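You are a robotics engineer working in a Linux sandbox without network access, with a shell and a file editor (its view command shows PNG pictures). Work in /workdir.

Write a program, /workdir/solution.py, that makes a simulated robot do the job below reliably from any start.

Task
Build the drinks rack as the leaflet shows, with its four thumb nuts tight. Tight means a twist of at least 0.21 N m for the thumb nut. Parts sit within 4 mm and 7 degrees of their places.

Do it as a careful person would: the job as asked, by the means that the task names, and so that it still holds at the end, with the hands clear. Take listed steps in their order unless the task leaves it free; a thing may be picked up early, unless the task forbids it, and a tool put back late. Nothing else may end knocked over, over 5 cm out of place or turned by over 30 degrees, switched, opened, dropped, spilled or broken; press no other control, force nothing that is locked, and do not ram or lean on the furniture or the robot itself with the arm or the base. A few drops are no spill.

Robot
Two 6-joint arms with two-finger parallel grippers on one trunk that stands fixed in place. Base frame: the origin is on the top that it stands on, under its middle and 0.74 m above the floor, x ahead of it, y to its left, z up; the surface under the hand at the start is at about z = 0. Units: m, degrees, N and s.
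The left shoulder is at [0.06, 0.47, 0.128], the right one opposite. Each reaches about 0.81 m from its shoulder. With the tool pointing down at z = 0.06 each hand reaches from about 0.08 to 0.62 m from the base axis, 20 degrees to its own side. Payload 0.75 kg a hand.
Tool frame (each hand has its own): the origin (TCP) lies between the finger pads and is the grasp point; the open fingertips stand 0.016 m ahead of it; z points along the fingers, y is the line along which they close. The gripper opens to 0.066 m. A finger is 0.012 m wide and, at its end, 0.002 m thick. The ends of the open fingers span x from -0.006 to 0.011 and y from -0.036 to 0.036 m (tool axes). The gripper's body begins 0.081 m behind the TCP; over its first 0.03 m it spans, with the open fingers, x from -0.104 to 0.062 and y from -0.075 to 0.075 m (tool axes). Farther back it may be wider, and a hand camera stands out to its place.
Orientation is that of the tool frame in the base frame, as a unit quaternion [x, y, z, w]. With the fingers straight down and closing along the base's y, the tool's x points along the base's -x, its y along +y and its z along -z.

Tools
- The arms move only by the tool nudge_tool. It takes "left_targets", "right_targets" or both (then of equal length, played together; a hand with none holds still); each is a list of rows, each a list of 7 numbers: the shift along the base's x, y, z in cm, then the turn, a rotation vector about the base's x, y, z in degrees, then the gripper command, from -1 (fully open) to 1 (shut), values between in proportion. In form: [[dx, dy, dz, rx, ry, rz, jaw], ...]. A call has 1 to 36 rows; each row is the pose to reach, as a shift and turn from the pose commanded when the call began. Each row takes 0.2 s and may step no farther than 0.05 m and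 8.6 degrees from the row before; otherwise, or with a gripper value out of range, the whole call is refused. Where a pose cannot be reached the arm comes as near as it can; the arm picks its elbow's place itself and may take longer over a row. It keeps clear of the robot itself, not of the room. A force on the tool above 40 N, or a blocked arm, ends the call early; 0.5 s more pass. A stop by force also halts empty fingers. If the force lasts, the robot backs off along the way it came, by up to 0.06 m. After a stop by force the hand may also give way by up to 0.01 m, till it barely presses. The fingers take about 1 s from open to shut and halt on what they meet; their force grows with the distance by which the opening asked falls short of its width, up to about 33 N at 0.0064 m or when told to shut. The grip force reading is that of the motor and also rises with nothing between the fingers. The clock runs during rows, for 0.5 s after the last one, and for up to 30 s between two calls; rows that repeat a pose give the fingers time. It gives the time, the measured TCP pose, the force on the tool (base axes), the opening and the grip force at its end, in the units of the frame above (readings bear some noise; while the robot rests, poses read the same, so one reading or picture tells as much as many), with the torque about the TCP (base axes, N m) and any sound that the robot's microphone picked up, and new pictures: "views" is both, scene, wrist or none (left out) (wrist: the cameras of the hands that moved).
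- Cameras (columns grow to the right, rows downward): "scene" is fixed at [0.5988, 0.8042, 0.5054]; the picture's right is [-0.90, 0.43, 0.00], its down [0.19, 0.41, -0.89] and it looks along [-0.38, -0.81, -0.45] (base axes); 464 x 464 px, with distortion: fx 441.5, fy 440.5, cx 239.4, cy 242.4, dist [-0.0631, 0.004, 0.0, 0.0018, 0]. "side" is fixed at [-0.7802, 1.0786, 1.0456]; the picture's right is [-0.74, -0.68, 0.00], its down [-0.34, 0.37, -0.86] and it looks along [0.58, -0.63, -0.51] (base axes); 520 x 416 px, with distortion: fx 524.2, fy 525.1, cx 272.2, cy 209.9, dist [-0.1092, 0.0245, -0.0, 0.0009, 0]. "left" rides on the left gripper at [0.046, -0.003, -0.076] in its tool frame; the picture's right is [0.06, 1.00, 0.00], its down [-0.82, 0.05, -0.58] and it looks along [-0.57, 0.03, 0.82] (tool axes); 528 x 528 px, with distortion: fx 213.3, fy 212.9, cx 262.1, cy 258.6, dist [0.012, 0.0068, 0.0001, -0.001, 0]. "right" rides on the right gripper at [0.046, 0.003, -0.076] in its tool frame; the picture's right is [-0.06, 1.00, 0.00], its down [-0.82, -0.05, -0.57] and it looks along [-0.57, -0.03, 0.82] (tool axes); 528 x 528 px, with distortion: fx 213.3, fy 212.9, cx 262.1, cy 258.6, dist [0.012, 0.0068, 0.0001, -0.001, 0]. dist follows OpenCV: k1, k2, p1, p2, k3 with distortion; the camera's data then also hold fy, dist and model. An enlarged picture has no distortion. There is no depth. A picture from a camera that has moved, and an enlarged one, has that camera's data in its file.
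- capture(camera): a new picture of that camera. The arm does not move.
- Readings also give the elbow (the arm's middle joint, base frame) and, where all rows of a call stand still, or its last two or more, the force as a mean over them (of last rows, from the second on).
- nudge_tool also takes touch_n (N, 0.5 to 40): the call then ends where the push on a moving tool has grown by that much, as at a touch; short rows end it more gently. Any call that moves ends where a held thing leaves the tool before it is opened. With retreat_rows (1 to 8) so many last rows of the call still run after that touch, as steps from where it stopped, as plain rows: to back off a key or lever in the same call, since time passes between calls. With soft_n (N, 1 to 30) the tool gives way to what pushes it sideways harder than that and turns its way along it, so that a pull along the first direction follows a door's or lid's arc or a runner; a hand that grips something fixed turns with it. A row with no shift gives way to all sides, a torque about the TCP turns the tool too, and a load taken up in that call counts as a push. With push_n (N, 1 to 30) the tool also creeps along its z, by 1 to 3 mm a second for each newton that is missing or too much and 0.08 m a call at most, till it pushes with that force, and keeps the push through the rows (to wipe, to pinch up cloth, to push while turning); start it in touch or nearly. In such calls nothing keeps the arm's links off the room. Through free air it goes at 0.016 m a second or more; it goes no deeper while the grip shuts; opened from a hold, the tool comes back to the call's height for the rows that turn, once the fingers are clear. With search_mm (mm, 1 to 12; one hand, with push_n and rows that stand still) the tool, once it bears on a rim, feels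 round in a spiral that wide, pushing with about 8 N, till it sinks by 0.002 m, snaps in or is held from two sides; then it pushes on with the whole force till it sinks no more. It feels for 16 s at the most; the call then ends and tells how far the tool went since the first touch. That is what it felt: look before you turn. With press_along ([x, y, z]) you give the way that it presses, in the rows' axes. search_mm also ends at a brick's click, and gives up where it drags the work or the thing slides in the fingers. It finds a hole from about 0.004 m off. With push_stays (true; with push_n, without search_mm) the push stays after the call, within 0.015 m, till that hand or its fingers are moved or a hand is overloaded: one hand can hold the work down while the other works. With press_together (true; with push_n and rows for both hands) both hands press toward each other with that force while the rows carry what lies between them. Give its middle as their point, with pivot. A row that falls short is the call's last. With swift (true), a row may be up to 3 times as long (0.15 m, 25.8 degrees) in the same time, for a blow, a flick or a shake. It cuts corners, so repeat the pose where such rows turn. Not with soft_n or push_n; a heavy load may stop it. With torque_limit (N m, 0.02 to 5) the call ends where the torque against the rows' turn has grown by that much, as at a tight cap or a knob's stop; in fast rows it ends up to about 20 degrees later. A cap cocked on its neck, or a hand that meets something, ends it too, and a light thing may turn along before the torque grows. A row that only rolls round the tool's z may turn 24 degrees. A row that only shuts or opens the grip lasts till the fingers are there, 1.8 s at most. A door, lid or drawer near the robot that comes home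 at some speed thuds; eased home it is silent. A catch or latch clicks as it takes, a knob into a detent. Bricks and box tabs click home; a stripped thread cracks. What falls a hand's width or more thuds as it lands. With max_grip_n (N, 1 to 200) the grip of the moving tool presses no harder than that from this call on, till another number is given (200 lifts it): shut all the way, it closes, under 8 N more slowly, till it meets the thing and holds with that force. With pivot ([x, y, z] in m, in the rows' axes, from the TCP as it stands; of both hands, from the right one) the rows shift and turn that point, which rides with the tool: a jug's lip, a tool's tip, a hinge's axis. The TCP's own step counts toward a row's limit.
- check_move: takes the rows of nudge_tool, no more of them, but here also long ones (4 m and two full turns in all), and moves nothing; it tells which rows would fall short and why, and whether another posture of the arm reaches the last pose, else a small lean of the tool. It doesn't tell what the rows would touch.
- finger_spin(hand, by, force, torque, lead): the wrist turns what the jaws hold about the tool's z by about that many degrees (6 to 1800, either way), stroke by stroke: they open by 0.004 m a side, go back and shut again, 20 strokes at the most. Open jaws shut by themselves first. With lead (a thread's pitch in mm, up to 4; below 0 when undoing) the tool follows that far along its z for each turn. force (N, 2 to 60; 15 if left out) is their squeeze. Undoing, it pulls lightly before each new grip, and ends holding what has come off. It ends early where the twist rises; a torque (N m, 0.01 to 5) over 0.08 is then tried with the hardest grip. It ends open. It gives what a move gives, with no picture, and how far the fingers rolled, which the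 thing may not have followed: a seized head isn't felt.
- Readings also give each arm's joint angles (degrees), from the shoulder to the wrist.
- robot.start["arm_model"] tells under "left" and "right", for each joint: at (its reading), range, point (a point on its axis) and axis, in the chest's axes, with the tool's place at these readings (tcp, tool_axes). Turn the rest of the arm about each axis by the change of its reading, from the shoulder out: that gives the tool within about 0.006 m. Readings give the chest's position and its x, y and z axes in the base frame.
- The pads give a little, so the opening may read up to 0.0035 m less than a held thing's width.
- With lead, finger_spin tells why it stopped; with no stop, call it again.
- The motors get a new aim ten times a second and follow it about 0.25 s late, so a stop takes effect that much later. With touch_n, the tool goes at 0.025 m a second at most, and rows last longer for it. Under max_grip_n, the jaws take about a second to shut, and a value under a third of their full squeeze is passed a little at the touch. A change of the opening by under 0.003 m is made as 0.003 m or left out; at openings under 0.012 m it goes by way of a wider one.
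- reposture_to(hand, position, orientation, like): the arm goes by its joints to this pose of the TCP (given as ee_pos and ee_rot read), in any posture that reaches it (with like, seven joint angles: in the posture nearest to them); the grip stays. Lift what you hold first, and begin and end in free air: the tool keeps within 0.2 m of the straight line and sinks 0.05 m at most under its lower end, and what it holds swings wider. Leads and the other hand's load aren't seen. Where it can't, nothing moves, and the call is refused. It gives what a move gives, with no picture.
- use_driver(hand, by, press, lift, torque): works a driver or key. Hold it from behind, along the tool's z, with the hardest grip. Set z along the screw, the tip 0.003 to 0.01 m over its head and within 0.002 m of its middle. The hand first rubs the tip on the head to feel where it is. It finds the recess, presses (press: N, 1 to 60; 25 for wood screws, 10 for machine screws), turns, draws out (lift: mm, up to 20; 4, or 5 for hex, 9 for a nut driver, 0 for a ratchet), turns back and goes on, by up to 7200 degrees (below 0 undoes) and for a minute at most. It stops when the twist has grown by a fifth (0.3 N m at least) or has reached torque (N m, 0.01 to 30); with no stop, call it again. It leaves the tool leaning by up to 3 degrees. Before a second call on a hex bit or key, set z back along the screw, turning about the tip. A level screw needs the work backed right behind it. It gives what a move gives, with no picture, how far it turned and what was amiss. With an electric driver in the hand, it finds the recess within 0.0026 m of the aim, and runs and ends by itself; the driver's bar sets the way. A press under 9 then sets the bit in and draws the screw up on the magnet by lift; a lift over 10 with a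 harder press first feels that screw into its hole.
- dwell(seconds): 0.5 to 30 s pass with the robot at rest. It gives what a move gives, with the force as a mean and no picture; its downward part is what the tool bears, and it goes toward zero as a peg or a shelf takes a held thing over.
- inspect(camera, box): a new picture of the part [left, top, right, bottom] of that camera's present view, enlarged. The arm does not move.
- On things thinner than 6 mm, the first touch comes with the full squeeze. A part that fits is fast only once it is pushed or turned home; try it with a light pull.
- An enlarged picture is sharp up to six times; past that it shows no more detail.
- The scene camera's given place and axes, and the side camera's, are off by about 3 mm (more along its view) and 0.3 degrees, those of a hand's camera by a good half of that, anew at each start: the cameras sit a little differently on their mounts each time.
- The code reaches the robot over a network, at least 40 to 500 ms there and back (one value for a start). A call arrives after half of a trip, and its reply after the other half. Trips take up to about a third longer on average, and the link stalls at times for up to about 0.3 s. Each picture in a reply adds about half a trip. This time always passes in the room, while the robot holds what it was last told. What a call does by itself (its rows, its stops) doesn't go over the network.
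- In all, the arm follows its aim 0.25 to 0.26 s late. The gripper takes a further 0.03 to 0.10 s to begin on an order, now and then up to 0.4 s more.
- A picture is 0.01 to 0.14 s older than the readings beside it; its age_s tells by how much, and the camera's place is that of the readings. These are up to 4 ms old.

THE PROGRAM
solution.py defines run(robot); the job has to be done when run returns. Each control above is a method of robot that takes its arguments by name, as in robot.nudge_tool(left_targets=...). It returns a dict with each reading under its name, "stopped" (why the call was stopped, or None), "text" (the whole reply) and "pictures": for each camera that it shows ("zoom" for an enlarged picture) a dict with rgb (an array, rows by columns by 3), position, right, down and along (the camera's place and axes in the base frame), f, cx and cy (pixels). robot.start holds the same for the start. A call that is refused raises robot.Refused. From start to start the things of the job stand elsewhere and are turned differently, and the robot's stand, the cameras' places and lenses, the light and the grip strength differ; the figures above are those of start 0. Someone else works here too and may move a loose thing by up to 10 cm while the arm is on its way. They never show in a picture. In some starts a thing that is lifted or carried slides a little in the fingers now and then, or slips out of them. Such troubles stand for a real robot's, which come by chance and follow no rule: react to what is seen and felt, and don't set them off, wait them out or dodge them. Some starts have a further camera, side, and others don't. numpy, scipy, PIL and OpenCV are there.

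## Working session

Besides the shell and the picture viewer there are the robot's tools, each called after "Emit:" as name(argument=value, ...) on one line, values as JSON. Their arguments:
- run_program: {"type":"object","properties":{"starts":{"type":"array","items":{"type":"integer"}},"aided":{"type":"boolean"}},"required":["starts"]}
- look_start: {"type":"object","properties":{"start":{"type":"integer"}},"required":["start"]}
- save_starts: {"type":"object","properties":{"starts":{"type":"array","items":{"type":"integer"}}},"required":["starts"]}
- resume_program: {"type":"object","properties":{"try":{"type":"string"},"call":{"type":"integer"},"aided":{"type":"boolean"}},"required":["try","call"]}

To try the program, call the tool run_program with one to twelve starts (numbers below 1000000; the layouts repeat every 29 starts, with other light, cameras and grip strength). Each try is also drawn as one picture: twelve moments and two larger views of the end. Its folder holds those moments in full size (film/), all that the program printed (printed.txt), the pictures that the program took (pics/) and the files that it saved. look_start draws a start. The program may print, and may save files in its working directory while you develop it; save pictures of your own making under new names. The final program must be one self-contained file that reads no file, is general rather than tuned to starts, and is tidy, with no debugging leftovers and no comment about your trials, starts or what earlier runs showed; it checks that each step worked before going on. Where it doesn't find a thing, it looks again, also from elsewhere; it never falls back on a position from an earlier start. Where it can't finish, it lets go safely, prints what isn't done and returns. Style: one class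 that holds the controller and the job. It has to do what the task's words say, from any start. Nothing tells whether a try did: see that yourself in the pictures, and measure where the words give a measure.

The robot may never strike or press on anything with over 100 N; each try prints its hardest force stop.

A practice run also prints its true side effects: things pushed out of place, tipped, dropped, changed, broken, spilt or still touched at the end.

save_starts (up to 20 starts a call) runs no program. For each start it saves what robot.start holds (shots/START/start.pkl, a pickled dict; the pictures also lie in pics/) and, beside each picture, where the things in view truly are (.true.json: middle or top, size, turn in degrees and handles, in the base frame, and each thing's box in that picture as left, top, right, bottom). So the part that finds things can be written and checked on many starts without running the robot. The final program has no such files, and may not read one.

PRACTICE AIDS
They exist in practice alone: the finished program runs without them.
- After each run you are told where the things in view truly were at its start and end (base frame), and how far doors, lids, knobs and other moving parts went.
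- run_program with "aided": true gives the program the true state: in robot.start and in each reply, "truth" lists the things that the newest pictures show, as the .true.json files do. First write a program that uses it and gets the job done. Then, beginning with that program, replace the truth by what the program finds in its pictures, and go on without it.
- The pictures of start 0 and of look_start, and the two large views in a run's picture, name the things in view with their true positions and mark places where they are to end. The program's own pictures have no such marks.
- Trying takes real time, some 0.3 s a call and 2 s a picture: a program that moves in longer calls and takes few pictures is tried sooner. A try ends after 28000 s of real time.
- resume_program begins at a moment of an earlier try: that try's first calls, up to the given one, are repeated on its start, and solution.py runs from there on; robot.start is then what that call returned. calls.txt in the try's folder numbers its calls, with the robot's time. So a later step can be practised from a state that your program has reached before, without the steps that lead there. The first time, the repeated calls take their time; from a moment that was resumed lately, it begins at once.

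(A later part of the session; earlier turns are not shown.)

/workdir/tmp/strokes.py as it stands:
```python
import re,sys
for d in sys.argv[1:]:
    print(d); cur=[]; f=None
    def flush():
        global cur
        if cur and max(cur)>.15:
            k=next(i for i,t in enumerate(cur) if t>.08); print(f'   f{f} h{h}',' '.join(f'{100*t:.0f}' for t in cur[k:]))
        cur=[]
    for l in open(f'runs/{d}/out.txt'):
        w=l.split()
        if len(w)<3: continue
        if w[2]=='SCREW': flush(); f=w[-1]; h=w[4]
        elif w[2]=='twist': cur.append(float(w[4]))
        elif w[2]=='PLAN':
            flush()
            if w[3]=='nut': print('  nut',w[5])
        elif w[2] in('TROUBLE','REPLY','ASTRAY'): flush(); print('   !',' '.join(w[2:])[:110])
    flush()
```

```bash
cd /workdir && sed -n 425,605p dev/skills.py && sed -n 1,32p dev/skills.py && cat dev/devlog.py
```

```text
        room, load = self.obstacles(arm), self.load(arm)
        if path is None or any(self.clearance(arm, q, room, arm.width, load) < .006 for q in path):
            return None
        corners = self.route(arm, path[0])
        self.log('END ON', corners is not None)
        return corners and corners + path[1:]

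    def put(self, arm, thing, parent, slot):
        """Sets a held thing into its slot on parent, or down on the table, and lets go of it."""
        depth, eye, drift = DEPTH[thing.kind], arm, np.zeros(3)
        near = None if parent is None else self.surroundings(parent, slot)
        fine = (.4 * MM, .2 * DEG) if thing is self.deck else (.7 * MM, 1 * DEG)

        def tool(height):
            return pose(drift + height * UP) @ self.where(parent) @ slot @ inverse(thing.T)

        def miss():
            return self.miss(arm, tool(0), thing.T[:3, 3])

        def short():
            feet = np.c_[CORNERS, [FLOOR] * 4] * MM if thing is self.deck else np.zeros((1, 3))
            return max(self.miss(arm, tool(0), point)[2] for point in apply(thing.T, feet))

        hover = self.eased(arm, tool(depth + .028))
        if hover is None:
            raise RuntimeError('a place is out of reach')
        corners = self.end_on(arm, hover) if thing is self.deck and parent is not None else None
        self.travel(arm, self.posture(arm, hover), corners)
        for attempt in range(8 if thing.kind == 'nut' else 5):
            if eye is arm and parent is not None and (thing.kind in FACES or attempt == 2):
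                if self.watch(self.other(arm), thing, near):
                    eye = self.other(arm)
            if attempt in (2, 4) and parent is not None:
                self.loosen(self.base, doubts(2, 0, 0, .5))
                self.track(self.photograph(eye), parent)
            self.take_aim(eye, arm, thing, parent, near)
            if eye is not arm:
                self.glide(arm, tool(depth + .018))
                self.take_aim(eye, arm, thing, parent, near)
            if parent is not None:
                self.line_up(arm, tool(depth + .004), UP, thing.T[:3, 3], *fine)
            for push in (None, -5 * UP):
                self.glide(arm, tool(max(depth - .007, 0)), .004, free=False, push=push)
                self.log('  entered', miss() * U, self.reply[arm.name + '_ft_force'])
                if miss()[2] < depth - .003:
                    self.glide(arm, tool(0), .005, push=-4 * UP)
                    self.log('  seated', miss() * U, self.reply[arm.name + '_ft_force'])
                    break
            self.take_aim(eye, arm, thing, parent, near)
            self.log('  short', miss() * U)
            tipped = thing.kind == 'nut' and parent is not None and np.linalg.norm(miss()[3:5]) > 5 * DEG
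            if short() < (.009 if thing is self.deck else .003) and not tipped:
                break
            if thing.kind == 'nut':
                drift = spin(2, attempt * 144 * DEG)[0] * (1.5 if attempt < 5 else .7) * MM
            else:
                drift = np.clip(drift + miss()[:3], -1.5 * MM, 1.5 * MM) * [1, 1, 0] * (attempt % 2 == 0)
            self.glide(arm, raised(self.where(arm), .03) if tipped else tool(depth + .028), free=False)
            if tipped:
                raise RuntimeError('the nut has tipped in the fingers')
        else:
            raise RuntimeError(f'the {name_of(thing)} does not go in')
        self.believe(thing, slot, SEATED, parent)
        self.let_go(arm)
        self.confirm(thing, None if eye is arm and thing.kind in FACES else eye)

    @staticmethod
    def sits(thing, slot):
        off = untwist(inverse(slot) @ thing.T, middle_of(thing))
        return (max(np.hypot(*off[:2]), off[2]) < 3.2 * MM
                and np.linalg.norm(off[3:5] if thing.kind == 'nut' else off[3:]) < 6 * DEG)

    def confirm(self, thing, eye=None):
        """Makes sure that a thing sits where it is believed to; looks from elsewhere before it says otherwise."""
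        parent, slot, seen = thing.parent, thing.T, None
        nearest = self.nearest_arm(self.where(thing)[:3, 3])
        for attempt, eye in list(enumerate((eye, nearest, self.other(nearest))))[eye is None:]:
            self.believe(thing, slot, SEATED, parent)
            if attempt:
                self.park(self.other(eye))
                if not self.watch(eye, thing):
                    continue
            view = self.photograph(eye, self.corners(thing), .03)
            if parent is not None:
                self.track(view, parent)
            if self.measure(view, thing, [raised(slot, .005)] * (thing.kind in FACES)):
                seen = thing.T
                self.log('check', thing)
                self.log('  placed', untwist(inverse(slot) @ thing.T, middle_of(thing)) * U)
                if parent is None or self.sits(thing, slot):
                    return
        if seen is None:
            self.lose(thing, fallen=True)
        else:
            self.believe(thing, seen, SEATED, parent)
        raise RuntimeError(f'the {name_of(thing)} does not sit in its place')

    # ------------------------------------------------------------ nuts

    def roll(self, arm, angle, step=6 * DEG, **options):
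        """Turns the wrist until it reads angle, nodding so that a gripped nut stays in place. False if stopped."""
        aim, nod = arm.rest if arm.aim is None else arm.aim, OFF_AXIS / HAND * (arm.opening == 0)
        arm.rest = np.r_[arm.rest[:5], angle]
        angles = np.linspace(arm.q[5], angle, int(abs(angle - arm.q[5]) / step) + 2)[1:]
        aims = [np.r_[aim[:4], aim[4] + nod * (np.cos(aim[5]) - np.cos(a)), a] for a in angles]
        return self.play(arm, aims, **options)

    def wrist_torque(self, arm):
        return -self.where(arm)[:3, 2] @ self.reply[arm.name + '_ft_torque']

    def grip_nut(self, arm, nut):
        """Takes hold of a nut on its stud, with the wrist turned back. False if it didn't show there."""
        def tool(height):
            foot = self.where(nut)[:3, 3] + max(NUT_SEAT + 2 * MM - nut.T[2, 3], 0) * UP
            axes = pointing(np.arctan2(*(foot - arm.shoulder)[1::-1]), 0) @ spin(2, -SWEEP / 2)
            return pose(foot + (height + .0125) * UP - axes @ (OFF_AXIS, 0, PAD[2]), axes)

        def miss():
            return self.miss(arm, tool(0), PAD)[:3]

        arm.opening = NUT_SPAN
        if np.linalg.norm(miss()) > .03:
            self.travel(arm, self.posture(arm, self.eased(arm, tool(.04))))
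            self.glide(arm, tool(.015))
        else:
            if miss()[2] < -2 * MM:
                self.glide(arm, raised(self.where(arm), .015), free=False)
            self.roll(arm, -SWEEP / 2, 16 * DEG)
        self.loosen(self.base, doubts(.8, 0, 0, .2))
        self.loosen(nut, doubts(.3, .4, .5, 0))
        if not self.measure(self.photograph(arm, self.corners(nut), .02), nut, least=.45):
            self.let_go(arm)
            self.confirm(nut, arm)
            return False
        highest = 4 * MM if nut.T[2, 3] > NUT_SEAT + MM else 2.5 * MM
        if np.hypot(*miss()[:2]) > 1.5 * MM or not -2.5 * MM < miss()[2] < highest:
            self.line_up(arm, tool(0), UP, PAD, 1.2 * MM, 2 * DEG, 1.8 * MM)
        self.set_fingers(arm, 0)
        if nut.T[2, 3] > NUT_SEAT + 4.5 * MM:
            self.glide(arm, raised(self.where(arm), -1.5 * MM), push=-4 * UP)
        self.log('  SCREW height', round(nut.T[2, 3] * 1000 - FLOOR, 2), 'miss', self.miss(arm, tool(0), PAD) * U, arm.width, arm.squeeze)
        return True

    def wrench(self, arm, nut):
        """One stroke on a gripped nut; gives the highest twist that it bore over two steps running.

        Near the deck the wrist goes in small steps, as its torque is only read well at rest. The stroke ends at the
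        aim, or where the twist falls off because the fingers slide over the nut's lobes."""
        slack = (nut.T[2, 3] - NUT_SEAT - .6 * MM) / PITCH * 2 * np.pi
        start, width, twists, most = arm.q[5], arm.width, [0], 0
        while arm.q[5] < SWEEP / 2 - 5 * DEG and self.holds(arm) and arm.width > width - MM:
            free = min(start + slack, SWEEP / 2)
            if len(twists) > 1 and twists[-1] < .07 and free > arm.q[5] + 20 * DEG:
                if not self.roll(arm, free, torque_limit=.1):
                    slack = 0
                    continue
                arm.idle.append(self.wrist_torque(arm))
            else:
                self.roll(arm, arm.q[5] + (12 if twists[-1] < .07 else 6 if twists[-1] < .18 else 4) * DEG)
            twists.append(self.wrist_torque(arm) - np.median(arm.idle))
            most = max(most, np.mean(twists[-2:]))
            self.log('    twist', round((arm.q[5] - start) / DEG), round(twists[-1], 3), arm.width, np.round(self.reply[arm.name + '_ft_force'], 0), round(np.median(arm.idle), 3))
            if most > TIGHT or most > max(.18, np.mean(twists[-2:]) + .06):
                break
        nut.T = raised(nut.T, -PITCH * (arm.q[5] - start) / (2 * np.pi))
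        self.set_fingers(arm, NUT_SPAN)
        return most

    def tighten(self, arm, nut):
        """Runs a nut down its stud and pulls it tight: to the aim, or several times as hard as the fingers can."""
        twists = []
        for _ in range(20):
            if self.grip_nut(arm, nut):
                twists.append(self.wrench(arm, nut))
                surplus = sum(max(most - ASKED, 0) for most in twists)
                if surplus > TIGHT - ASKED and nut.T[2, 3] < NUT_SEAT + 1.5 * MM:
                    self.loosen(self.base, doubts(1.5, 0, 0, .6))
                    self.let_go(arm)
                    print(f'A thumb nut is tight: it bears {max(twists):.2f} N m.')
                    return
        raise RuntimeError('a nut does not get tight')
from search import *
U = np.array([1000] * 3 + [1 / DEG] * 3)

# ---------------------------------------------------------------- figures for looking and handling

# Doubt on a part's pose between the pads, and what is added to it because the part may slide there.
GRIPPED = np.array([1 * MM, .35 * MM, 1.3 * MM, .6 * DEG, 1.7 * DEG, .9 * DEG])
SLIDING = np.array([3 * MM, .1 * MM, 4 * MM, .15 * DEG, 5 * DEG, .15 * DEG])
SEATED = doubts(1, 1, 1.5, 1.5)
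# Tool poses from which the left hand (and, mirrored, the right) looks over the table: place, yaw and tilt.
LOOKOUTS = (((.34, .38, .32), 0, 0), ((.29, .14, .30), -30, 5), ((.36, .12, .26), -90, 10), ((.20, .10, .30), -70, 0),
            ((.24, .24, .30), -160, -5), ((.22, .28, .32), 0, -10), ((.44, .30, .27), -10, 5), ((.34, .44, .30), 70, 0))
# Where (mm, in its own axes) the tool may stand before a grip, in the order of liking.
STAND_OFFS = ((-15, 0, -70), (0, 0, -70), (15, 0, -60), (0, 0, -45), (0, 0, -30), (0, 25, -70), (0, -25, -70),
              (-35, 0, -70), (35, 0, -70), (0, 0, -110))
SIGHT = spin(1, -12 * DEG)[:, 2]
# Flat parts show badly to the hand that holds them, so the other hand looks at their face: its axis.
FACES = dict(divider=1, sign=0, deck=2, **{colour: 0 for colour in TAG_COLOURS})
# Poses that look much the same as the true one: half turns (axis, height of their centre in mm) and shifts.
ALIKE = {kind: [twist(np.r_[0, 0, 0, np.pi * np.eye(3)[axis]], height * MM * UP) for axis, height in turns]
         for kind, turns in dict(nut=[(0, 10)], post=[(0, 70), (0, 80), (0, 90)], deck=[(2, 0)], divider=[(0, 25)],
                                 sign=[(0, 30), (1, 30), (2, 0)], **{c: [(0, 15)] for c in TAG_COLOURS}).items()}
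ALIKE['post'] += [pose(.02 * UP), pose(-.02 * UP)]
# Thumb nuts: the height of one that bears on the deck, its thread's pitch, the wrist's sweep in a stroke,
# the twist (N m) that is asked for, and the rise in the wrist's torque that is aimed at.
NUT_SPAN, OFF_AXIS = NUT_WIDTH + .02, 2.5 * MM
NUT_SEAT, PITCH, SWEEP, ASKED, TIGHT = (FLOOR - 1.2) * MM, 1 * MM, 290 * DEG, .21, .4


class Skills(Search):
    # ------------------------------------------------------------ guided moves

"""Development logging mix-in."""
from job import *
import pickle,time,os
from PIL import Image
np.set_printoptions(precision=2,suppress=True,linewidth=200)
U=np.array([1000]*3+[1/DEG]*3)
def draw(view,*edges):
    im=(255*(view.rgb/255.)**.7).astype(np.uint8).copy()
    for e in edges:
        for k,u in enumerate(getattr(e,'at',e.pixels)):
            ok=hasattr(e,'found') and e.found[k]
            cv2.circle(im,tuple(np.round(u*16).astype(int).tolist()),14,(0,255,0) if ok else (255,0,0),-1,cv2.LINE_AA,4)
    return im
class Log:
    out=None; npic=0; save_fits=True
    def say(s,*a):
        if s.out is None: s.out=open('out.txt','w',buffering=1)
        print(f"{s.reply['time_s']:6.1f} #{getattr(s.robot,'calls',0)}",*a,file=s.out)
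    def log(s,what,*a):
        if what=='picture': a[0].rgb=a[1]['rgb']
        elif what=='measure':
            view,thing,fit=a
            if not hasattr(view,'n'): s.npic+=1; view.n=s.npic; view.edges=[]
            view.edges.append(fit.edge)
            if fit.count>=12:
                s.say(f'  pic{view.n}',view.arm.name,thing.kind,f'score {fit.score:.2f} n {fit.count} surprise {fit.surprise:.1f}',fit.step*U,'' if fit.good else 'REJECT')
            if s.save_fits: Image.fromarray(draw(view,*view.edges)).save(f'fit{view.n:03d}.jpg',quality=88)
        elif what=='reply':
            arm,r=a
            extra=[l for l in r['text'].split('\n') if l and not l.startswith(('time_s','left_','right_','chest','left joints','right joints','stopped in','head pan')) and 'joints allow' not in l]
            if r['stopped'] or extra: s.say('  REPLY',arm.name,r['stopped'],extra)
            th=s.held(arm) if hasattr(s,'held') else None
            if th is not None and getattr(s,'spying',0):
                tr=[t for t in s.robot.r.inspect(camera=arm.name,box=[100,20,428,348]).get('truth',[]) if th.kind in t['name']]; s.robot.calls+=1
                T=s.where(arm); c=apply(s.where(th),(th.shape.low+th.shape.high)/2)
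                if tr:
                    t=min(tr,key=lambda t:np.linalg.norm(np.array(t['centre'])-c)); s.say('     true in hand',apply(inverse(T),t['centre'])*1000,'tilt',t['tilt'],'w',arm.width,'z',round(t['centre'][2]*1000))
        elif what=='check':
            th=a[0]; T=s.where(th); c=apply(T,(th.shape.low+th.shape.high)/2)
            tr=[t for t in getattr(s.robot,'truth',[]) if th.kind in t['name']]
            if tr:
                t=min(tr,key=lambda t:np.linalg.norm(np.array(t['centre'])-c))
                s.say('  TRUTH',th.kind,'est-true',(c-t['centre'])*1000,'yaw',round((np.degrees(np.arctan2(T[1,0],T[0,0]))-t['yaw']+45)%90-45,1),'tilt',round(np.degrees(np.arccos(min(1,T[2,2]))),1),t.get('tilt'))
        elif what=='step': s.save()
        elif what.startswith('TROUBLE') and not isinstance(a[0],RuntimeError): s.say(what,'ODD',repr(a[0]),''.join(__import__('traceback').format_exception(a[0])))
        elif what=='trail':
            arm,q,d=a
            if getattr(s,'verbose',0): s.say('  trail',arm.name,untwist(links(arm.q)[6]@inverse(links(q)[6]),links(q)[6][:3,3])*U,d,arm.trail[:,1]/DEG)
        else: s.say(what,*a)

class Spy:
    """Passes calls on to the robot and keeps the newest truth."""
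    def __init__(s,robot): s.r=robot; s.start=robot.start; s.Refused=robot.Refused; s.truth=robot.start.get('truth',[]); s.calls=0
    def __getattr__(s,name):
        f=getattr(s.r,name)
        def call(**k):
            r=f(**k); s.calls+=1
            if name=='inspect' and 'truth' in r: s.truth=r['truth']
            return r
        return call
def _save(s):
    n=s.robot.calls+getattr(s,'offset',0); s.say('SAVED',n)
    pickle.dump({k:v for k,v in vars(s).items() if k not in('robot','out','grips','troubles')}|{'reply':{k:v for k,v in s.reply.items() if k!='pictures'}},open(f'state{n}.pkl','wb'))
def _load(s,path):
    vars(s).update(pickle.load(open(path,'rb'))); vars(s).setdefault('caution',0); vars(s).setdefault('deck_home',None); s.offset=int(path.split('state')[-1][:-4])
    if len(s.steps)==20:
        s.steps.insert(9,Record(kind='check',parent=s.base,slot=np.eye(4),thing=None,done=s.steps[9].done)); s.steps.append(Record(kind='check',parent=s.deck,slot=np.eye(4),thing=None,done=False))
    for st in s.steps: vars(st).setdefault('tries',0)
    for a in s.arms: vars(a).setdefault('casts',[])
    for t in s.everything:
        t.shape=SHAPES[t.kind]; vars(t).setdefault('errand',None); vars(t).setdefault('fallen',False)
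        if t.last is not None and t.last.ndim==1: t.last=pose(t.last)
Log.save=_save; Log.restore=_load
def resumed(cls,robot,path):
    s=cls.__new__(cls); s.robot=Spy(robot); s.restore(path); s.troubles=(RuntimeError,robot.Refused); s.grips={k:grips_for(k) for k in DEPTH}
    return s
def _peek(s,point,name,half=22):
    p=s.robot.start['pictures'].get('scene') or s.robot.capture(camera='scene')['pictures']['scene']
    u=apply(inverse(s.camera_pose(p)),point); u=u[:2]/u[2]; u=u*(1-.063*(u@u))*p['f']+[p['cx'],p['cy']]
    x,y=np.clip(u,half,463-half).astype(int).tolist()
    Image.fromarray(s.robot.inspect(camera='scene',box=[x-half,y-half,x+half,y+half])['pictures']['zoom']['rgb']).save(name+'.png')
Log.peek=_peek
```

```bash
cd /workdir && cat dev/core.py
```

```text
from sight import *

# ---------------------------------------------------------------- the arms' figures

JOINT_LOW = np.array([-150, -60, -69, -140, 14, -168]) * DEG
JOINT_HIGH = np.array([150, 66, 80, 140, 122, 168]) * DEG
STIFFNESS = np.array([43, 265, 227, 10.4, 37, 10.4])
FULL_OPEN = .066
# What is estimated for each arm: joint offsets, the stand's place, the camera's mount, and
# joint offsets that hold only near the present posture.
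OFFSET, STAND, MOUNT, LOCAL = slice(0, 6), slice(6, 12), slice(12, 18), slice(18, 24)
ARM_DOUBT = np.r_[np.array([1, 1, 1, 2.5, 2.5, 2.5]) * DEG, [5 * MM, 4 * MM, 2 * MM], [.35 * DEG] * 3,
                  [2 * MM] * 3, [.2 * DEG] * 3, np.array([.04, .04, .05, .12, .12, .12]) * DEG]
# A joint trails its command by: bias + direction * (friction + rubbing * |torque|) + give * torque.
TRAIL = np.array([[0, .26, 0, 0], [0, .15, .08, 0], [0, .35, 0, 0], [0, .13, 0, 0], [0, .1, 0, 0],
                  [0, .28, 0, 0]]) * DEG
TRAIL_DOUBT = np.array([[.1, .1, 0, 0], [.6, .12, .03, .15], [.5, .1, 0, .1], [.3, .06, 0, 1], [.3, .06, 0, .6],
                        [.1, .1, 0, 0]]) * DEG


def doubts(across, height, tilt, yaw):
    """Standard deviations of a pose, given in mm and degrees."""
    return np.array([across * MM, across * MM, height * MM, tilt * DEG, tilt * DEG, yaw * DEG])


def name_of(item):
    return f'{item.kind} tag' if item.kind in TAG_COLOURS else item.kind


def middle_of(thing):
    return (thing.shape.low + thing.shape.high) / 2


def carry_over(T, centre):
    """Turns a small twist in the frame T into a twist about centre in the outer frame."""
    R, A = T[:3, :3], np.zeros((6, 6))
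    A[:3, :3] = A[3:, 3:] = R
    A[:3, 3:] = np.cross(R.T, centre - T[:3, 3]).T
    return A


class Core:
    def wake_up(self, robot):
        self.robot = robot
        self.everything, self.caution = [], 0
        self.doubt = np.zeros((0, 0))
        self.left, self.right = self.arms = [self.new_arm(name) for name in ('left', 'right')]
        self.take_readings(robot.start)
        for arm in self.arms:
            picture = robot.start['pictures'][arm.name]
            arm.mount = inverse(pose(arm.shoulder) @ links(arm.q)[6]) @ self.camera_pose(picture)
            arm.lens = Record(f=picture['f'], centre=np.array([picture['cx'], picture['cy']]),
                              size=len(picture['rgb']))
            arm.seen_at = arm.q

    def log(self, *a):
        pass

    # ------------------------------------------------------------ what is believed

    def new_states(self, deviations):
        start = len(self.doubt)
        self.doubt = np.pad(self.doubt, (0, len(deviations)))
        self.doubt[start:, start:] = np.diag(deviations ** 2)
        return np.arange(start, len(self.doubt))

    def new_arm(self, name):
        start = self.robot.start
        shoulder = np.add(start['chest position'], start['arm_model'][name]['point'][1])
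        return Record(name=name, kind='arm', shoulder=shoulder, shape=SHAPES['grasp'], T=None, aim=None, rest=None,
                      lost=True, errors=np.zeros(len(ARM_DOUBT)), states=self.new_states(ARM_DOUBT), opening=FULL_OPEN,
                      fingers_seen=False, casts=[], idle=[.07], trail=TRAIL.copy(),
                      trail_doubt=np.array([np.diag(row ** 2) for row in TRAIL_DOUBT]))

    def new_thing(self, kind, T=None, deviations=np.zeros(6), parent=None):
        thing = Record(kind=kind, shape=SHAPES[kind], states=self.new_states(np.zeros(6)), parent=None, T=None,
                       last=None, errand=None, fallen=False)
        self.everything.append(thing)
        if T is not None:
            self.believe(thing, T, deviations, parent)
        return thing

    @property
    def things(self):
        """The things whose place is known."""
        return [thing for thing in self.everything if self.known(thing)]

    def known(self, thing):
        return thing is None or thing.kind == 'arm' or thing.T is not None and self.known(thing.parent)

    def believe(self, thing, T, deviations, parent=None, frame=None):
        """Sets a thing at T in its parent, forgetting what was known of its pose."""
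        thing.T, thing.parent = T, parent
        self.doubt[thing.states] = self.doubt[:, thing.states] = 0
        self.loosen(thing, deviations, frame)

    def loosen(self, thing, deviations, frame=None):
        """Adds to the doubt on a thing's pose; the deviations hold in frame (the parent's axes at the thing)."""
        A = carry_over(inverse(thing.T) @ (pose(thing.T[:3, 3]) if frame is None else frame), np.zeros(3))
        self.doubt[np.ix_(thing.states, thing.states)] += A * deviations ** 2 @ A.T

    def lose(self, thing, fallen=False):
        thing.last, thing.T, thing.parent = self.where(thing), None, None
        thing.fallen |= bool(fallen)

    @staticmethod
    def distrust(thing):
        """Drops where a fallen part seemed to lie, so that it is sought anew from where it fell."""
        thing.T, thing.parent, thing.fallen = None, None, True

    def held(self, arm):
        return next((thing for thing in self.things if thing.parent is arm), None)

    @staticmethod
    def holds(arm):
        return max(arm.grip.width - 4.5 * MM, MM) < arm.width < arm.grip.width + 3 * MM

    def where(self, thing):
        if thing is None:
            return np.eye(4)
        return self.frames(thing, thing.q)[6] if thing.kind == 'arm' else self.where(thing.parent) @ thing.T

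    def family(self, thing):
        """The thing with all that stands on it, or an arm with what it holds."""
        return [thing] + [t for child in self.things if child.parent is thing for t in self.family(child)]

    @staticmethod
    def stand(arm):
        return pose(arm.shoulder) @ twist(arm.errors[STAND])

    def frames(self, arm, q):
        """Where the links and the tool truly are when the joints read q."""
        return self.stand(arm) @ np.array(links(q + arm.errors[OFFSET] + arm.errors[LOCAL]))

    def posture(self, arm, T, margin=0.):
        """The joint readings that truly bring the tool to T, or None if it is out of reach."""
        q = joints_for(inverse(self.stand(arm)) @ T)
        if q is not None:
            q = q - arm.errors[OFFSET] - arm.errors[LOCAL]
            if (q > JOINT_LOW + margin).all() and (q < JOINT_HIGH - margin).all():
                return q
        return None

    def sensitivity(self, thing, centre):
        """How a thing or a tool moves (a twist about centre) with each of the estimated figures."""
        J = np.zeros((6, len(self.doubt)))
        while thing is not None and thing.kind != 'arm':
            J[:, thing.states] = carry_over(self.where(thing), centre)
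            thing = thing.parent
        if thing is not None:
            joints = np.array([carry_over(T, centre)[:, 3 + axis]
                               for T, axis in zip(self.frames(thing, thing.q), JOINT_AXES)]).T
            J[:, thing.states[OFFSET]] = J[:, thing.states[LOCAL]] = joints
            J[:, thing.states[STAND]] = carry_over(self.stand(thing), centre)
        return J

    # ------------------------------------------------------------ seeing

    @staticmethod
    def camera_pose(picture):
        U, _, V = np.linalg.svd(np.c_[picture['right'], picture['down'], picture['along']])
        return pose(picture['position'], U @ V)

    def camera(self, arm, tool=None):
        return (self.where(arm) if tool is None else tool) @ arm.mount @ twist(arm.errors[MOUNT])

    def photograph(self, arm, points=None, border=.012):
        """A picture of the hand's camera, enlarged to show the given points."""
        size = arm.lens.size
        box = [0, 0, size, size]
        if points is not None:
            points = apply(inverse(self.camera(arm)), points)
            points[:, 2] = np.maximum(points[:, 2], .02)
            pixels, extra = project(arm.lens, points), arm.lens.f * border / points[:, 2:]
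            low, high = np.clip((pixels - extra).min(0), 0, size), np.clip((pixels + extra).max(0), 0, size)
            side = int(np.clip((high - low).max(), size / 4, size))
            corner = np.clip((low + high - side) / 2, 0, size - side).astype(int)
            box = [*corner.tolist(), *(corner + side).tolist()]
        picture = self.robot.inspect(camera=arm.name, box=box)['pictures']['zoom']
        q = joints_for(pose(-arm.shoulder) @ self.camera_pose(picture) @ inverse(arm.mount))
        arm.q = arm.q if q is None else q
        for each in self.arms:
            self.fade(each)
        view = Record(arm=arm, f=picture['f'], centre=np.array([picture['cx'], picture['cy']]),
                      size=np.array(picture['rgb'].shape[1::-1]), up=self.camera(arm)[2, :3],
                      image=cv2.GaussianBlur(picture['rgb'].astype(np.float32), (0, 0), .6) + 8)
        self.log('picture', view, picture)
        return view

    def fade(self, arm):
        """Forgets the local joint offsets as far as the arm has moved since the last picture."""
        keep, local = np.exp(-np.abs(arm.q - arm.seen_at).sum() / .5), arm.states[LOCAL]
        arm.seen_at = arm.q
        arm.errors[LOCAL] *= keep
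        self.doubt[local] *= keep
        self.doubt[:, local] *= keep
        self.doubt[local, local] += (1 - keep ** 2) * ARM_DOUBT[LOCAL] ** 2

    def other(self, arm):
        return self.right if arm is self.left else self.left

    def scene(self, arm, tool=None):
        """All known shapes in the frame of this hand's camera: the things first, then its own fingers."""
        other, tool = self.other(arm), self.where(arm) if tool is None else tool
        shapes = [(thing.shape, self.where(thing)) for thing in self.things]
        shapes += [(FINGERS[side], T @ pose((0, side * hand.width / 2, 0)))
                   for hand, T in ((arm, tool), (other, self.where(other))) for side in (-1, 1)]
        shapes += [(SHAPES['table'], np.eye(4)), (SHAPES['hand'], self.where(other))]
        to_camera = inverse(self.camera(arm, tool))
        return [(form, to_camera @ T) for form, T in shapes]

    def compare(self, view, thing):
        """Matches a thing with what stands on it, or the hand's own fingertips, to the picture."""
        arm, camera = view.arm, self.camera(view.arm)
        centre = apply(self.where(thing), middle_of(thing))
        J = self.sensitivity(thing, centre) - self.sensitivity(arm, centre)
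        J[:, arm.states[MOUNT]] -= carry_over(camera, centre)
        J = carry_over(pose(axes=camera[:3, :3].T), np.zeros(3)) @ J
        doubt = J @ self.doubt @ J.T + np.diag(doubts(.15, .25, .08, .08) ** 2)
        group = self.family(thing)
        which = [k for k, t in enumerate(self.things + [arm, arm]) if any(t is member for member in group)]
        fit = match(view, self.scene(arm), which, apply(inverse(camera), centre), doubt)
        fit.J, fit.doubt, fit.T = J, doubt, thing.T
        fit.surprise = np.sqrt(fit.step @ np.linalg.solve(doubt, fit.step))
        return fit

    def accept(self, fit):
        """Corrects all beliefs by a match."""
        prior = np.linalg.inv(fit.doubt)
        gain = self.doubt @ fit.J.T @ prior
        self.doubt -= gain @ (fit.doubt - np.linalg.inv(fit.information + prior)) @ gain.T
        self.doubt = (self.doubt + self.doubt.T) / 2
        change = gain @ fit.step
        for arm in self.arms:
            arm.errors += change[arm.states]
        for thing in self.things:
            thing.T = thing.T @ twist(change[thing.states])

    def measure(self, view, thing, guesses=(), least=.6, count=12, enough=1.):
        """Looks for a thing where it is believed to be, and at the guesses. True if the picture shows it."""
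        believed, best, thing.astray = thing.T, None, True
        for thing.T in (believed, *guesses):
            fit = self.compare(view, thing)
            fit.good = fit.score > least and fit.count >= count and fit.surprise < 6
            thing.astray &= fit.score < .35 and fit.count >= count
            self.log('measure', view, thing, fit)
            if fit.good and (best is None or fit.score > best.score + .02):
                best = fit
                if fit.score > enough:
                    break
        thing.T = believed if best is None else best.T
        if best is not None:
            self.accept(best)
        return best is not None

    # ------------------------------------------------------------ moving

    def take_readings(self, reply):
        for arm in self.arms:
            axes = Rotation.from_quat(reply[arm.name + '_ee_rot']).as_matrix()
            q = joints_for(pose(np.array(reply[arm.name + '_ee_pos']) - arm.shoulder, axes))
            arm.q = arm.q if q is None else q
            arm.width = reply[arm.name + '_gripper_width']
            arm.squeeze = reply[arm.name + '_finger_force']  # LOG
        self.reply = reply

    def reposture(self, arm, q):
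        """Goes to q by an absolute command, after which the commanded pose is known again."""
        T = pose(arm.shoulder) @ links(q)[6]
        mirror = -1 if arm is self.left else 1
        like = np.array([mirror * q[0], q[1], 0, q[2] + np.pi / 2, mirror * q[3], q[4], mirror * q[5]]) / DEG
        self.take_readings(self.robot.reposture_to(
            hand=arm.name, position=T[:3, 3].tolist(), orientation=Rotation.from_matrix(T[:3, :3]).as_quat().tolist(),
            like=like.tolist()))
        arm.aim, arm.rest, arm.lost = q, q, False

    @staticmethod
    def trail_terms(q, direction):
        torque = gravity(q)
        return np.c_[np.ones(6), direction, direction * np.abs(torque), torque - [0, 3, 3.8, 0, 0, 0]]

    def resting_aim(self, arm, q=None):
        """The command that holds the arm at q, or where it is, with no joint straining against its friction."""
        q = arm.q if q is None else q
        return q + (arm.trail * self.trail_terms(q, np.zeros(6))).sum(1)

    @staticmethod
    def targets(origin, postures, opening):
        """Rows for the robot's tools: the shifts and turns from the posture origin to the postures."""
        origin = links(origin)[6]
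        return [[*(100 * (T - origin)[:3, 3]).tolist(), *(turn_of(T @ inverse(origin)) / DEG).tolist(),
                 1 - 2 * opening / FULL_OPEN] for T in (links(q)[6] for q in postures)]

    def play(self, arm, aims, **options):
        """Sends the commanded postures as rows. False if the arm was stopped on its way."""
        if arm.aim is None:
            arm.aim, arm.lost = self.resting_aim(arm), True
        rows, last = [], arm.aim
        for aim in aims:
            count, widest = 1, 8 * DEG if (aim - last)[:5].any() else 22 * DEG
            while True:
                poses = [links(last + (aim - last) * k / count)[6] for k in range(count + 1)]
                steps = np.array([np.r_[(b - a)[:3, 3], turn_of(b @ inverse(a))] for a, b in zip(poses, poses[1:])])
                size = max(np.linalg.norm(steps[:, :3], axis=1).max() / .045,
                           np.linalg.norm(steps[:, 3:], axis=1).max() / widest)
                if size < 1:
                    break
                count = int(count * size) + 1
            rows += [last + (aim - last) * (k + 1) / count for k in range(count)]
            last = aim
        while rows:
            targets = list(takewhile(lambda row: np.linalg.norm(row[3:6]) < 160,
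                                     self.targets(arm.aim, rows[:36], arm.opening)))
            reply = self.robot.nudge_tool(**{arm.name + '_targets': targets}, views='none', **options)
            self.take_readings(reply)
            arm.aim, rows = rows[len(targets) - 1], rows[len(targets):]
            self.log('reply', arm, reply)
            stopped = reply['stopped'] or 'out of reach' in reply['text']
            if "robot's body" in reply['text']:
                self.caution = min(self.caution + 3 * MM, 15 * MM)
            if stopped:
                arm.aim = None
                self.take_readings(self.robot.dwell(seconds=1))
                arm.rest = self.resting_aim(arm)
            thing = self.held(arm)
            if thing is not None and not self.holds(arm):
                self.lose(thing, fallen=True)
                raise RuntimeError(f'the {name_of(thing)} slipped out of the fingers')
            if stopped:
                return False
        return True

    def follow(self, arm, path, push=None, free=True):
        """Moves through the postures of path, leading each joint by what it is expected to trail.

        With push, the tool presses with that force at the end."""
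        start, last, aims, direction = arm.q, arm.q, [], np.zeros(6)
        for q in path:
            direction = np.clip(direction + (q - last) / (.04 * DEG), -1, 1)
            terms, last = self.trail_terms(q, direction), q
            aims.append(q + (arm.trail * terms).sum(1))
        if push is not None:
            lead = jacobian(last)[:3].T @ push / STIFFNESS
            aims += [aims[-1] + lead * share for share in (.5, 1, 1)]
        arm.rest = self.resting_aim(arm, last)
        if not self.play(arm, aims):
            return False
        if push is not None:
            arm.rest = self.resting_aim(arm)
        elif free:
            self.log('trail', arm, last, direction)
            for j in np.flatnonzero(np.abs(direction) == 1):
                doubt = arm.trail_doubt[j]
                doubt[0, 0] += (.04 * DEG) ** 2 + (.25 * DEG) ** 2 * min(np.abs(last - start).sum(), 1)
                gain = doubt @ terms[j] / (terms[j] @ doubt @ terms[j] + (.1 * DEG) ** 2)
                arm.trail[j] += gain * np.clip(last[j] - arm.q[j], -3 * DEG, 3 * DEG)
                doubt -= np.outer(gain, terms[j] @ doubt)
        return True
```

```bash
cd /workdir && ls runs | tail -30; for s in 115 127 256 124; do echo == $s; cat runs/076_start$s/printed.txt | cut -c1-300; done; python3 tmp/strokes.py 076
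```

```text
065_start246
065_start247
065_start248
065_start249
065_start250
065_start251
067_start252
067_start253
067_start254
067_start255
067_start256
067_start257
067_start258
067_start259
067_start260
067_start261
067_start262
067_start263
069_start256
070_start256
071_start256
072_start256
073_start124
073_start256
075_start124
076_start115
076_start124
076_start127
076_start256
dry
== 115
Trying again: the deck slipped out of the fingers.
A thumb nut is tight: it bears 0.40 N m.
A thumb nut is tight: it bears 0.42 N m.
A thumb nut is tight: it bears 0.43 N m.
Trying again: the hand was stopped on its way.
A thumb nut is tight: it bears 0.38 N m.
The rack is built.
f19.6 0.0 21>0.3 21>-0.0 28>0.1 37>0.3 44>0.5 37>0.2 33>1.0 open 0.7
f19.9 0.0 19>0.2 22>-0.0 25>0.4 29>2.6 33>5.0 38>7.6 41>10.2 42>12.6 51>15.0 open 15.1
f20.0 0.0 24>0.0 18>0.1 30>0.3 40>0.5 45>0.9 36>1.9 36>1.9 37>2.0 18>1.9 open 2.1
f20.0 0.0 29>-0.1 21>0.2 20>0.1 27>0.2 41>0.5 43>2.1 40>3.7 39>3.9 32>4.1 open 4.0
== 127
A thumb nut is tight: it bears 0.33 N m.
Trying again: the nut is not where it was.
A thumb nut is tight: it bears 0.36 N m.
A thumb nut is tight: it bears 0.36 N m.
A thumb nut is tight: it bears 0.36 N m.
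The rack is built.
f22.3 -0.0 33>0.5 32>0.3 28>0.5 27>0.4 19>0.6 open 0.6
f22.2 0.0 34>-0.0 30>0.0 26>0.3 19>0.1 open 0.3
f22.1 0.0 40>-0.0 39>1.4 33>1.7 33>1.8 27>2.0 open 2.0
f22.3 0.0 31>0.0 30>-0.2 26>0.4 22>0.5 19>0.5 18>0.6 31>0.5 41>0.8 38>0.6 open 0.7
== 256
A thumb nut is tight: it bears 0.34 N m.
A thumb nut is tight: it bears 0.38 N m.
A thumb nut is tight: it bears 0.41 N m.
Trying again: the nut is not where it was.
A thumb nut is tight: it bears 0.41 N m.
The rack is built.
f25.7 0.0 40>-0.0 36>0.2 28>0.4 open 0.2
f26.5 0.0 27>2.9 29>6.3 33>9.7 39>13.2 43>16.6 40>19.7 34>19.8 28>19.9 open 19.8
f25.9 0.0 17>-0.1 18>0.1 32>-0.1 41>-0.0 45>2.2 35>2.3 open 2.2
f26.6 0.0 20>0.4 15>0.1 16>0.3 29>0.3 41>0.5 43>3.0 46>4.9 36>5.0 open 5.1
== 124
A thumb nut is tight: it bears 0.45 N m.
A thumb nut is tight: it bears 0.41 N m.
A thumb nut is tight: it bears 0.42 N m.
A thumb nut is tight: it bears 0.42 N m.
The rack is built.
f33.6 0.0 22>-0.2 35>0.4 48>0.4 56>2.0 open 1.9
f33.4 0.0 39>2.0 37>2.2 25>2.3 open 2.3
f33.0 0.0 35>0.0 31>0.1 26>0.3 23>0.3 open 0.4
f33.0 -0.0 28>0.0 49>0.1 54>2.1 open 2.1
076Traceback (most recent call last):
  File "/workdir/tmp/strokes.py", line 9, in <module>
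    for l in open(f'runs/{d}/out.txt'):
             ~~~~^^^^^^^^^^^^^^^^^^^^^
FileNotFoundError: [Errno 2] No such file or directory: 'runs/076/out.txt'
```

```bash
cd /workdir && cat tmp/strokes.py; python3 tmp/strokes.py 076_start115 076_start256 076_start127 076_start124; ls runs/076_start256 | grep -v fit | head -60; ls runs/076_start115 | grep state; tail -5 runs/076_start256/calls.txt
```

```text
import re,sys
for d in sys.argv[1:]:
    print(d); cur=[]; f=None
    def flush():
        global cur
        if cur and max(cur)>.15:
            k=next(i for i,t in enumerate(cur) if t>.08); print(f'   f{f} h{h}',' '.join(f'{100*t:.0f}' for t in cur[k:]))
        cur=[]
    for l in open(f'runs/{d}/out.txt'):
        w=l.split()
        if len(w)<3: continue
        if w[2]=='SCREW': flush(); f=w[-1]; h=w[4]
        elif w[2]=='twist': cur.append(float(w[4]))
        elif w[2]=='PLAN':
            flush()
            if w[3]=='nut': print('  nut',w[5])
        elif w[2] in('TROUBLE','REPLY','ASTRAY'): flush(); print('   !',' '.join(w[2:])[:110])
    flush()
076_start115
   ! REPLY left stopped in row 16 (left hand): the held thing left the tool; the commanded pose is now the measured
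   ! TROUBLE the deck slipped out of the fingers
  nut left
   f20.1 h-1.05 9 5 7 1 -2 2 9 16 23 24 21 21 18 12
   f19.6 h-1.6 32 40 40 32 32
  nut left
   f20.2 h-0.96 13 14 17 14 19 20 20 17 24 24 27 21 21 17
   f20.1 h-1.18 35 26 23
   f19.8 h-1.21 37 41 43
  nut left
  nut right
   f19.9 h-1.09 14 12 15 18 24 23 28 26 32 34 32 43 42
  nut left
   ! REPLY left None ["left hand out of reach, approached as far as the arm can: row 2 (row 2: the arm would meet t
   ! TROUBLE the hand was stopped on its way
  nut left
  nut right
   f20.3 h-1.39 12 13 15 17 14 15 16 20 25 22 25 28 34 34 38 39 24
   f20.1 h-1.61 17 27 34 33 34 24 25
076_start256
  nut left
   f26.1 h-0.31 11 22 21 21 22 19 14 9
   f25.7 h-1.0 25 29 33 36 28 27
   f25.6 h-1.04 20 19 14 8
   f25.7 h-1.02 30 22 11
  nut left
   f26.2 h-0.75 12 12 12 14 15 20 20 18 22 23 23 16 10
   f26.3 h-1.2 22 28 26 30 33 38 38 26 20
   f25.9 h-1.28 16 10 -0 29 26 26 5
  nut left
  nut right
   f26.2 h-0.89 9 7 14 17 26 28 28 34 34 36 42 40
  nut left
   ! TROUBLE the nut is not where it was
  nut left
  nut right
   f26.2 h-0.8 9 7 13 17 10 3 29 29 28 34 38 43
076_start127
  nut left
   f22.4 h-1.22 15 4 17 24 24 28 32 33 25 22
   f22.1 h-1.48 18 16 10 17 30 32 28 26 18
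  nut left
   ! TROUBLE the nut is not where it was
  nut left
   f22.1 h-0.68 10 6 7 9 7 10 3 9 14 15 21 23 27 31 35 36 26 24
   f22.1 h-1.12 16 7 34 26 24 17
  nut left
  nut right
   f22.2 h-0.95 8 6 6 9 8 9 14 17 19 22 27 30 30 35 34 39 28 21
   f22.3 h-1.41 23 17 12 2
   f22.1 h-1.41 20 16 8 3 28 24 18 21
  nut left
  nut right
   f22.0 h-1.04 17 16 13 9 19 25 28 30 34 38 30 22
   f22.1 h-1.52 11 10 16 29 28 26 23 19
076_start124
  nut left
  nut left
   f32.8 h-1.15 15 26 24 32 33 34 40 49
  nut left
   f33.5 h-1.06 11 12 13 15 19 24 30 37 35 33 41 40
  nut right
   f33.0 h-1.46 14 21 20 16 18 22 30 30 30 38 41 43
  nut left
  nut right
   f32.9 h-1.04 16 18 23 25 29 35 34 40 44
calls.txt
film
film.png
out.txt
pics
printed.txt
solution.py
state1115.pkl
state1146.pkl
state1187.pkl
state1223.pkl
state1261.pkl
state127.pkl
state1303.pkl
state1341.pkl
state1355.pkl
state165.pkl
state198.pkl
state234.pkl
state289.pkl
state323.pkl
state348.pkl
state373.pkl
state391.pkl
state431.pkl
state612.pkl
state780.pkl
state84.pkl
state944.pkl
state1083.pkl
state127.pkl
state1300.pkl
state1331.pkl
state1372.pkl
state1411.pkl
state1453.pkl
state1491.pkl
state1525.pkl
state1535.pkl
state169.pkl
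state238.pkl
state278.pkl
state327.pkl
state361.pkl
state394.pkl
state419.pkl
state433.pkl
state471.pkl
state515.pkl
state676.pkl
state85.pkl
state889.pkl
1465 2212.8 s nudge_tool
1466 2214.2 s nudge_tool
1467 2215.3 s nudge_tool
1468 2221.4 s nudge_tool
1469 2222.8 s nudge_tool
```

```bash
cd /workdir && sed -n 31,116p dev/skills.py; sed -n 405,412p dev/skills.py; grep -n "def track" -A22 dev/search.py; grep -n "def loosen\|FLOOR =\|CORNERS =" dev/*.py
```

```text
    # ------------------------------------------------------------ guided moves

    def travel(self, arm, q, corners=None):
        """Takes the arm to the posture q through free air, by the given corners or by a way that it finds."""
        if arm.lost or arm.aim is None:
            with suppress(self.robot.Refused):
                self.reposture(arm, arm.q)
        if corners is None and q is not None:
            corners = self.route(arm, q)
        if corners is None:
            raise RuntimeError('there is no clear way')
        path, step = [arm.q], .04 if self.held(arm) is None else .028
        for corner in corners:
            path += self.between(path[-1], corner, step)
        if (not self.follow(arm, path[1:-1] + [q + share * (path[-2] - q) for share in (.4, .12, 0)])
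                and np.linalg.norm((q - arm.q) * JOINT_REACH) > .025):
            raise RuntimeError('the arm was stopped on its way')

    def park(self, arm):
        q = self.posture(arm, pose(arm.shoulder + (.24, -.03 * np.sign(arm.shoulder[1]), .19), pointing(0, 0)))
        if np.abs(q - arm.q).max() > .1:
            self.travel(arm, q)

    def glide(self, arm, T, step=.008, push=None, free=True):
        """Takes the tool straight to T, or leaned as little as it takes to get there."""
        T = self.eased(arm, T)
        path = None if T is None else self.line(arm, self.where(arm), T, step)
        if path is None:
            raise RuntimeError('a place is out of reach')
        if not self.follow(arm, path, push, free) and free and push is None:
            raise RuntimeError('the hand was stopped on its way')

    def miss(self, arm, T, point):
        """How far a point (in the tool's frame) and the tool's axes are from where they are with the tool at T."""
        now = self.where(arm)
        return np.r_[apply(now, point) - apply(T, point), turn_of(now @ inverse(T))]

    def line_up(self, arm, T, back, point, within=.7 * MM, turned=.8 * DEG, short=np.inf):
        """Nears T from the side of back in short steps, so that no joint turns round, until it ends in line."""
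        for attempt in range(3):
            for distance in (.015, .010, .005, 0)[attempt == 0:]:
                self.glide(arm, pose(distance * back) @ T)
            miss = self.miss(arm, self.eased(arm, T), point)
            self.log('  lined up', miss * U)
            if (np.linalg.norm(np.cross(miss[:3], back)) < within and np.linalg.norm(miss[3:]) < turned
                    and abs(miss[:3] @ back) < short):
                return

    def set_fingers(self, arm, opening):
        arm.opening = float(np.clip(opening, 0, FULL_OPEN))
        self.play(arm, [self.resting_aim(arm) if arm.rest is None else arm.rest] * 6)

    # ------------------------------------------------------------ looking

    def go_and_see(self, arm, targets, distance, tilts=(0, 20, 40), liking=lambda sight: 0):
        """Takes a free hand to where its camera sees some things or points best, from a direction that is liked."""
        centre = np.mean([(t if isinstance(t, np.ndarray) else self.corners(t)).mean(0) for t in targets], 0)
        room, choices = self.obstacles(arm), []
        for yaw, tilt, away in product(range(0, 360, 20), tilts, distance * np.array([1, 1.3, 1.65, 2.1])):
            axes = pointing(yaw * DEG, tilt * DEG)
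            T = pose(centre - axes @ (away * SIGHT + arm.mount[:3, 3]), axes)
            q = self.posture(arm, T, 3 * DEG)
            if q is not None and self.clearance(arm, q, room, FULL_OPEN) > .03:
                sight = np.mean([self.seen(arm, T, target) for target in targets]) + liking(axes @ SIGHT)
                choices.append((1.3 * sight - away - .3 * (away > 2 * distance) - .02 * np.abs(q - arm.q).sum(), q))
        for _, q in sorted(choices, key=lambda choice: -choice[0])[:3]:
            arm.opening = FULL_OPEN
            if (corners := self.route(arm, q, [.022])) is not None:
                self.travel(arm, q, corners)
                return True
        return False

    def watch(self, arm, thing, *more, earlier=()):
        """Takes a free hand to where it sees a thing from the side: before its face, or else unlike earlier cameras."""
        corners = self.corners(thing)
        face = self.where(thing)[:3, FACES[thing.kind]] if thing.kind in FACES else np.zeros(3)
        used = [unit(corners.mean(0) - camera[:3, 3]) for camera in earlier]

        def liking(sight):
            facing = sight @ face if thing.kind == 'sign' else abs(sight @ face)
            return (.2 if used else .8) * facing - 3 * sum(max(sight @ way - .75, 0) for way in used)

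        return self.go_and_see(arm, [thing, *more], .12 + .45 * np.ptp(corners, axis=0).max(), (12, 25, 38, 50), liking)

    def nearest_arm(self, point):
        return self.left if point[1] > 0 else self.right
        self.park(giver)

    def let_go(self, arm):
        self.set_fingers(arm, max(arm.opening, arm.width + .013))
        self.glide(arm, self.where(arm) @ pose((0, 0, -.03)), free=False)
        self.glide(arm, self.where(arm) @ pose((0, 0, -.035)), .015, free=False)

    def lower(self, arm, thing):
329:    def track(self, view, plate):
330-        """Measures a plate; where the picture shows plainly that it has been pushed, looks for it nearby."""
331-        whole = plate.parent or plate
332-        if whole is not plate:
333-            self.measure(view, whole, least=.5, count=60)
334-        if self.measure(view, plate, count=60) or not plate.astray:
335-            return
336-        self.loosen(whole, doubts(7, 0, 0, 2.5))
337-        guesses = [whole.T @ pose((x, y, 0), spin(2, yaw * DEG))
338-                   for x, y, yaw in product((0, -.022, .022), (0, -.022, .022), (0, -7, 7))]
339-        self.log('ASTRAY', plate.kind)
340-        wide = self.photograph(view.arm)
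341-        if not (self.measure(wide, whole, least=.5, count=100)
342-                or self.measure(wide, whole, guesses[1:], least=.55, count=100, enough=.65)):
343-            raise RuntimeError(f'the {plate.kind} is not where it was')
344-        self.measure(view, plate, count=60)
345-
346-    def look_round(self, arm):
347-        """Gives a wide picture, after dropping what has gone from its place and finding what stands elsewhere."""
348-        if not arm.fingers_seen:
349-            arm.fingers_seen = self.measure(self.photograph(arm, self.corners(arm)), arm, least=.75)
350-        view = self.photograph(arm)
351-        plates = (self.base, self.deck, self.tray)
dev/core.py:97:    def loosen(self, thing, deviations, frame=None):
dev/shapes.py:63:FLOOR = 18
dev/shapes.py:67:CORNERS = [(56, 145), (-56, 145), (56, -145), (-56, -145)]
```

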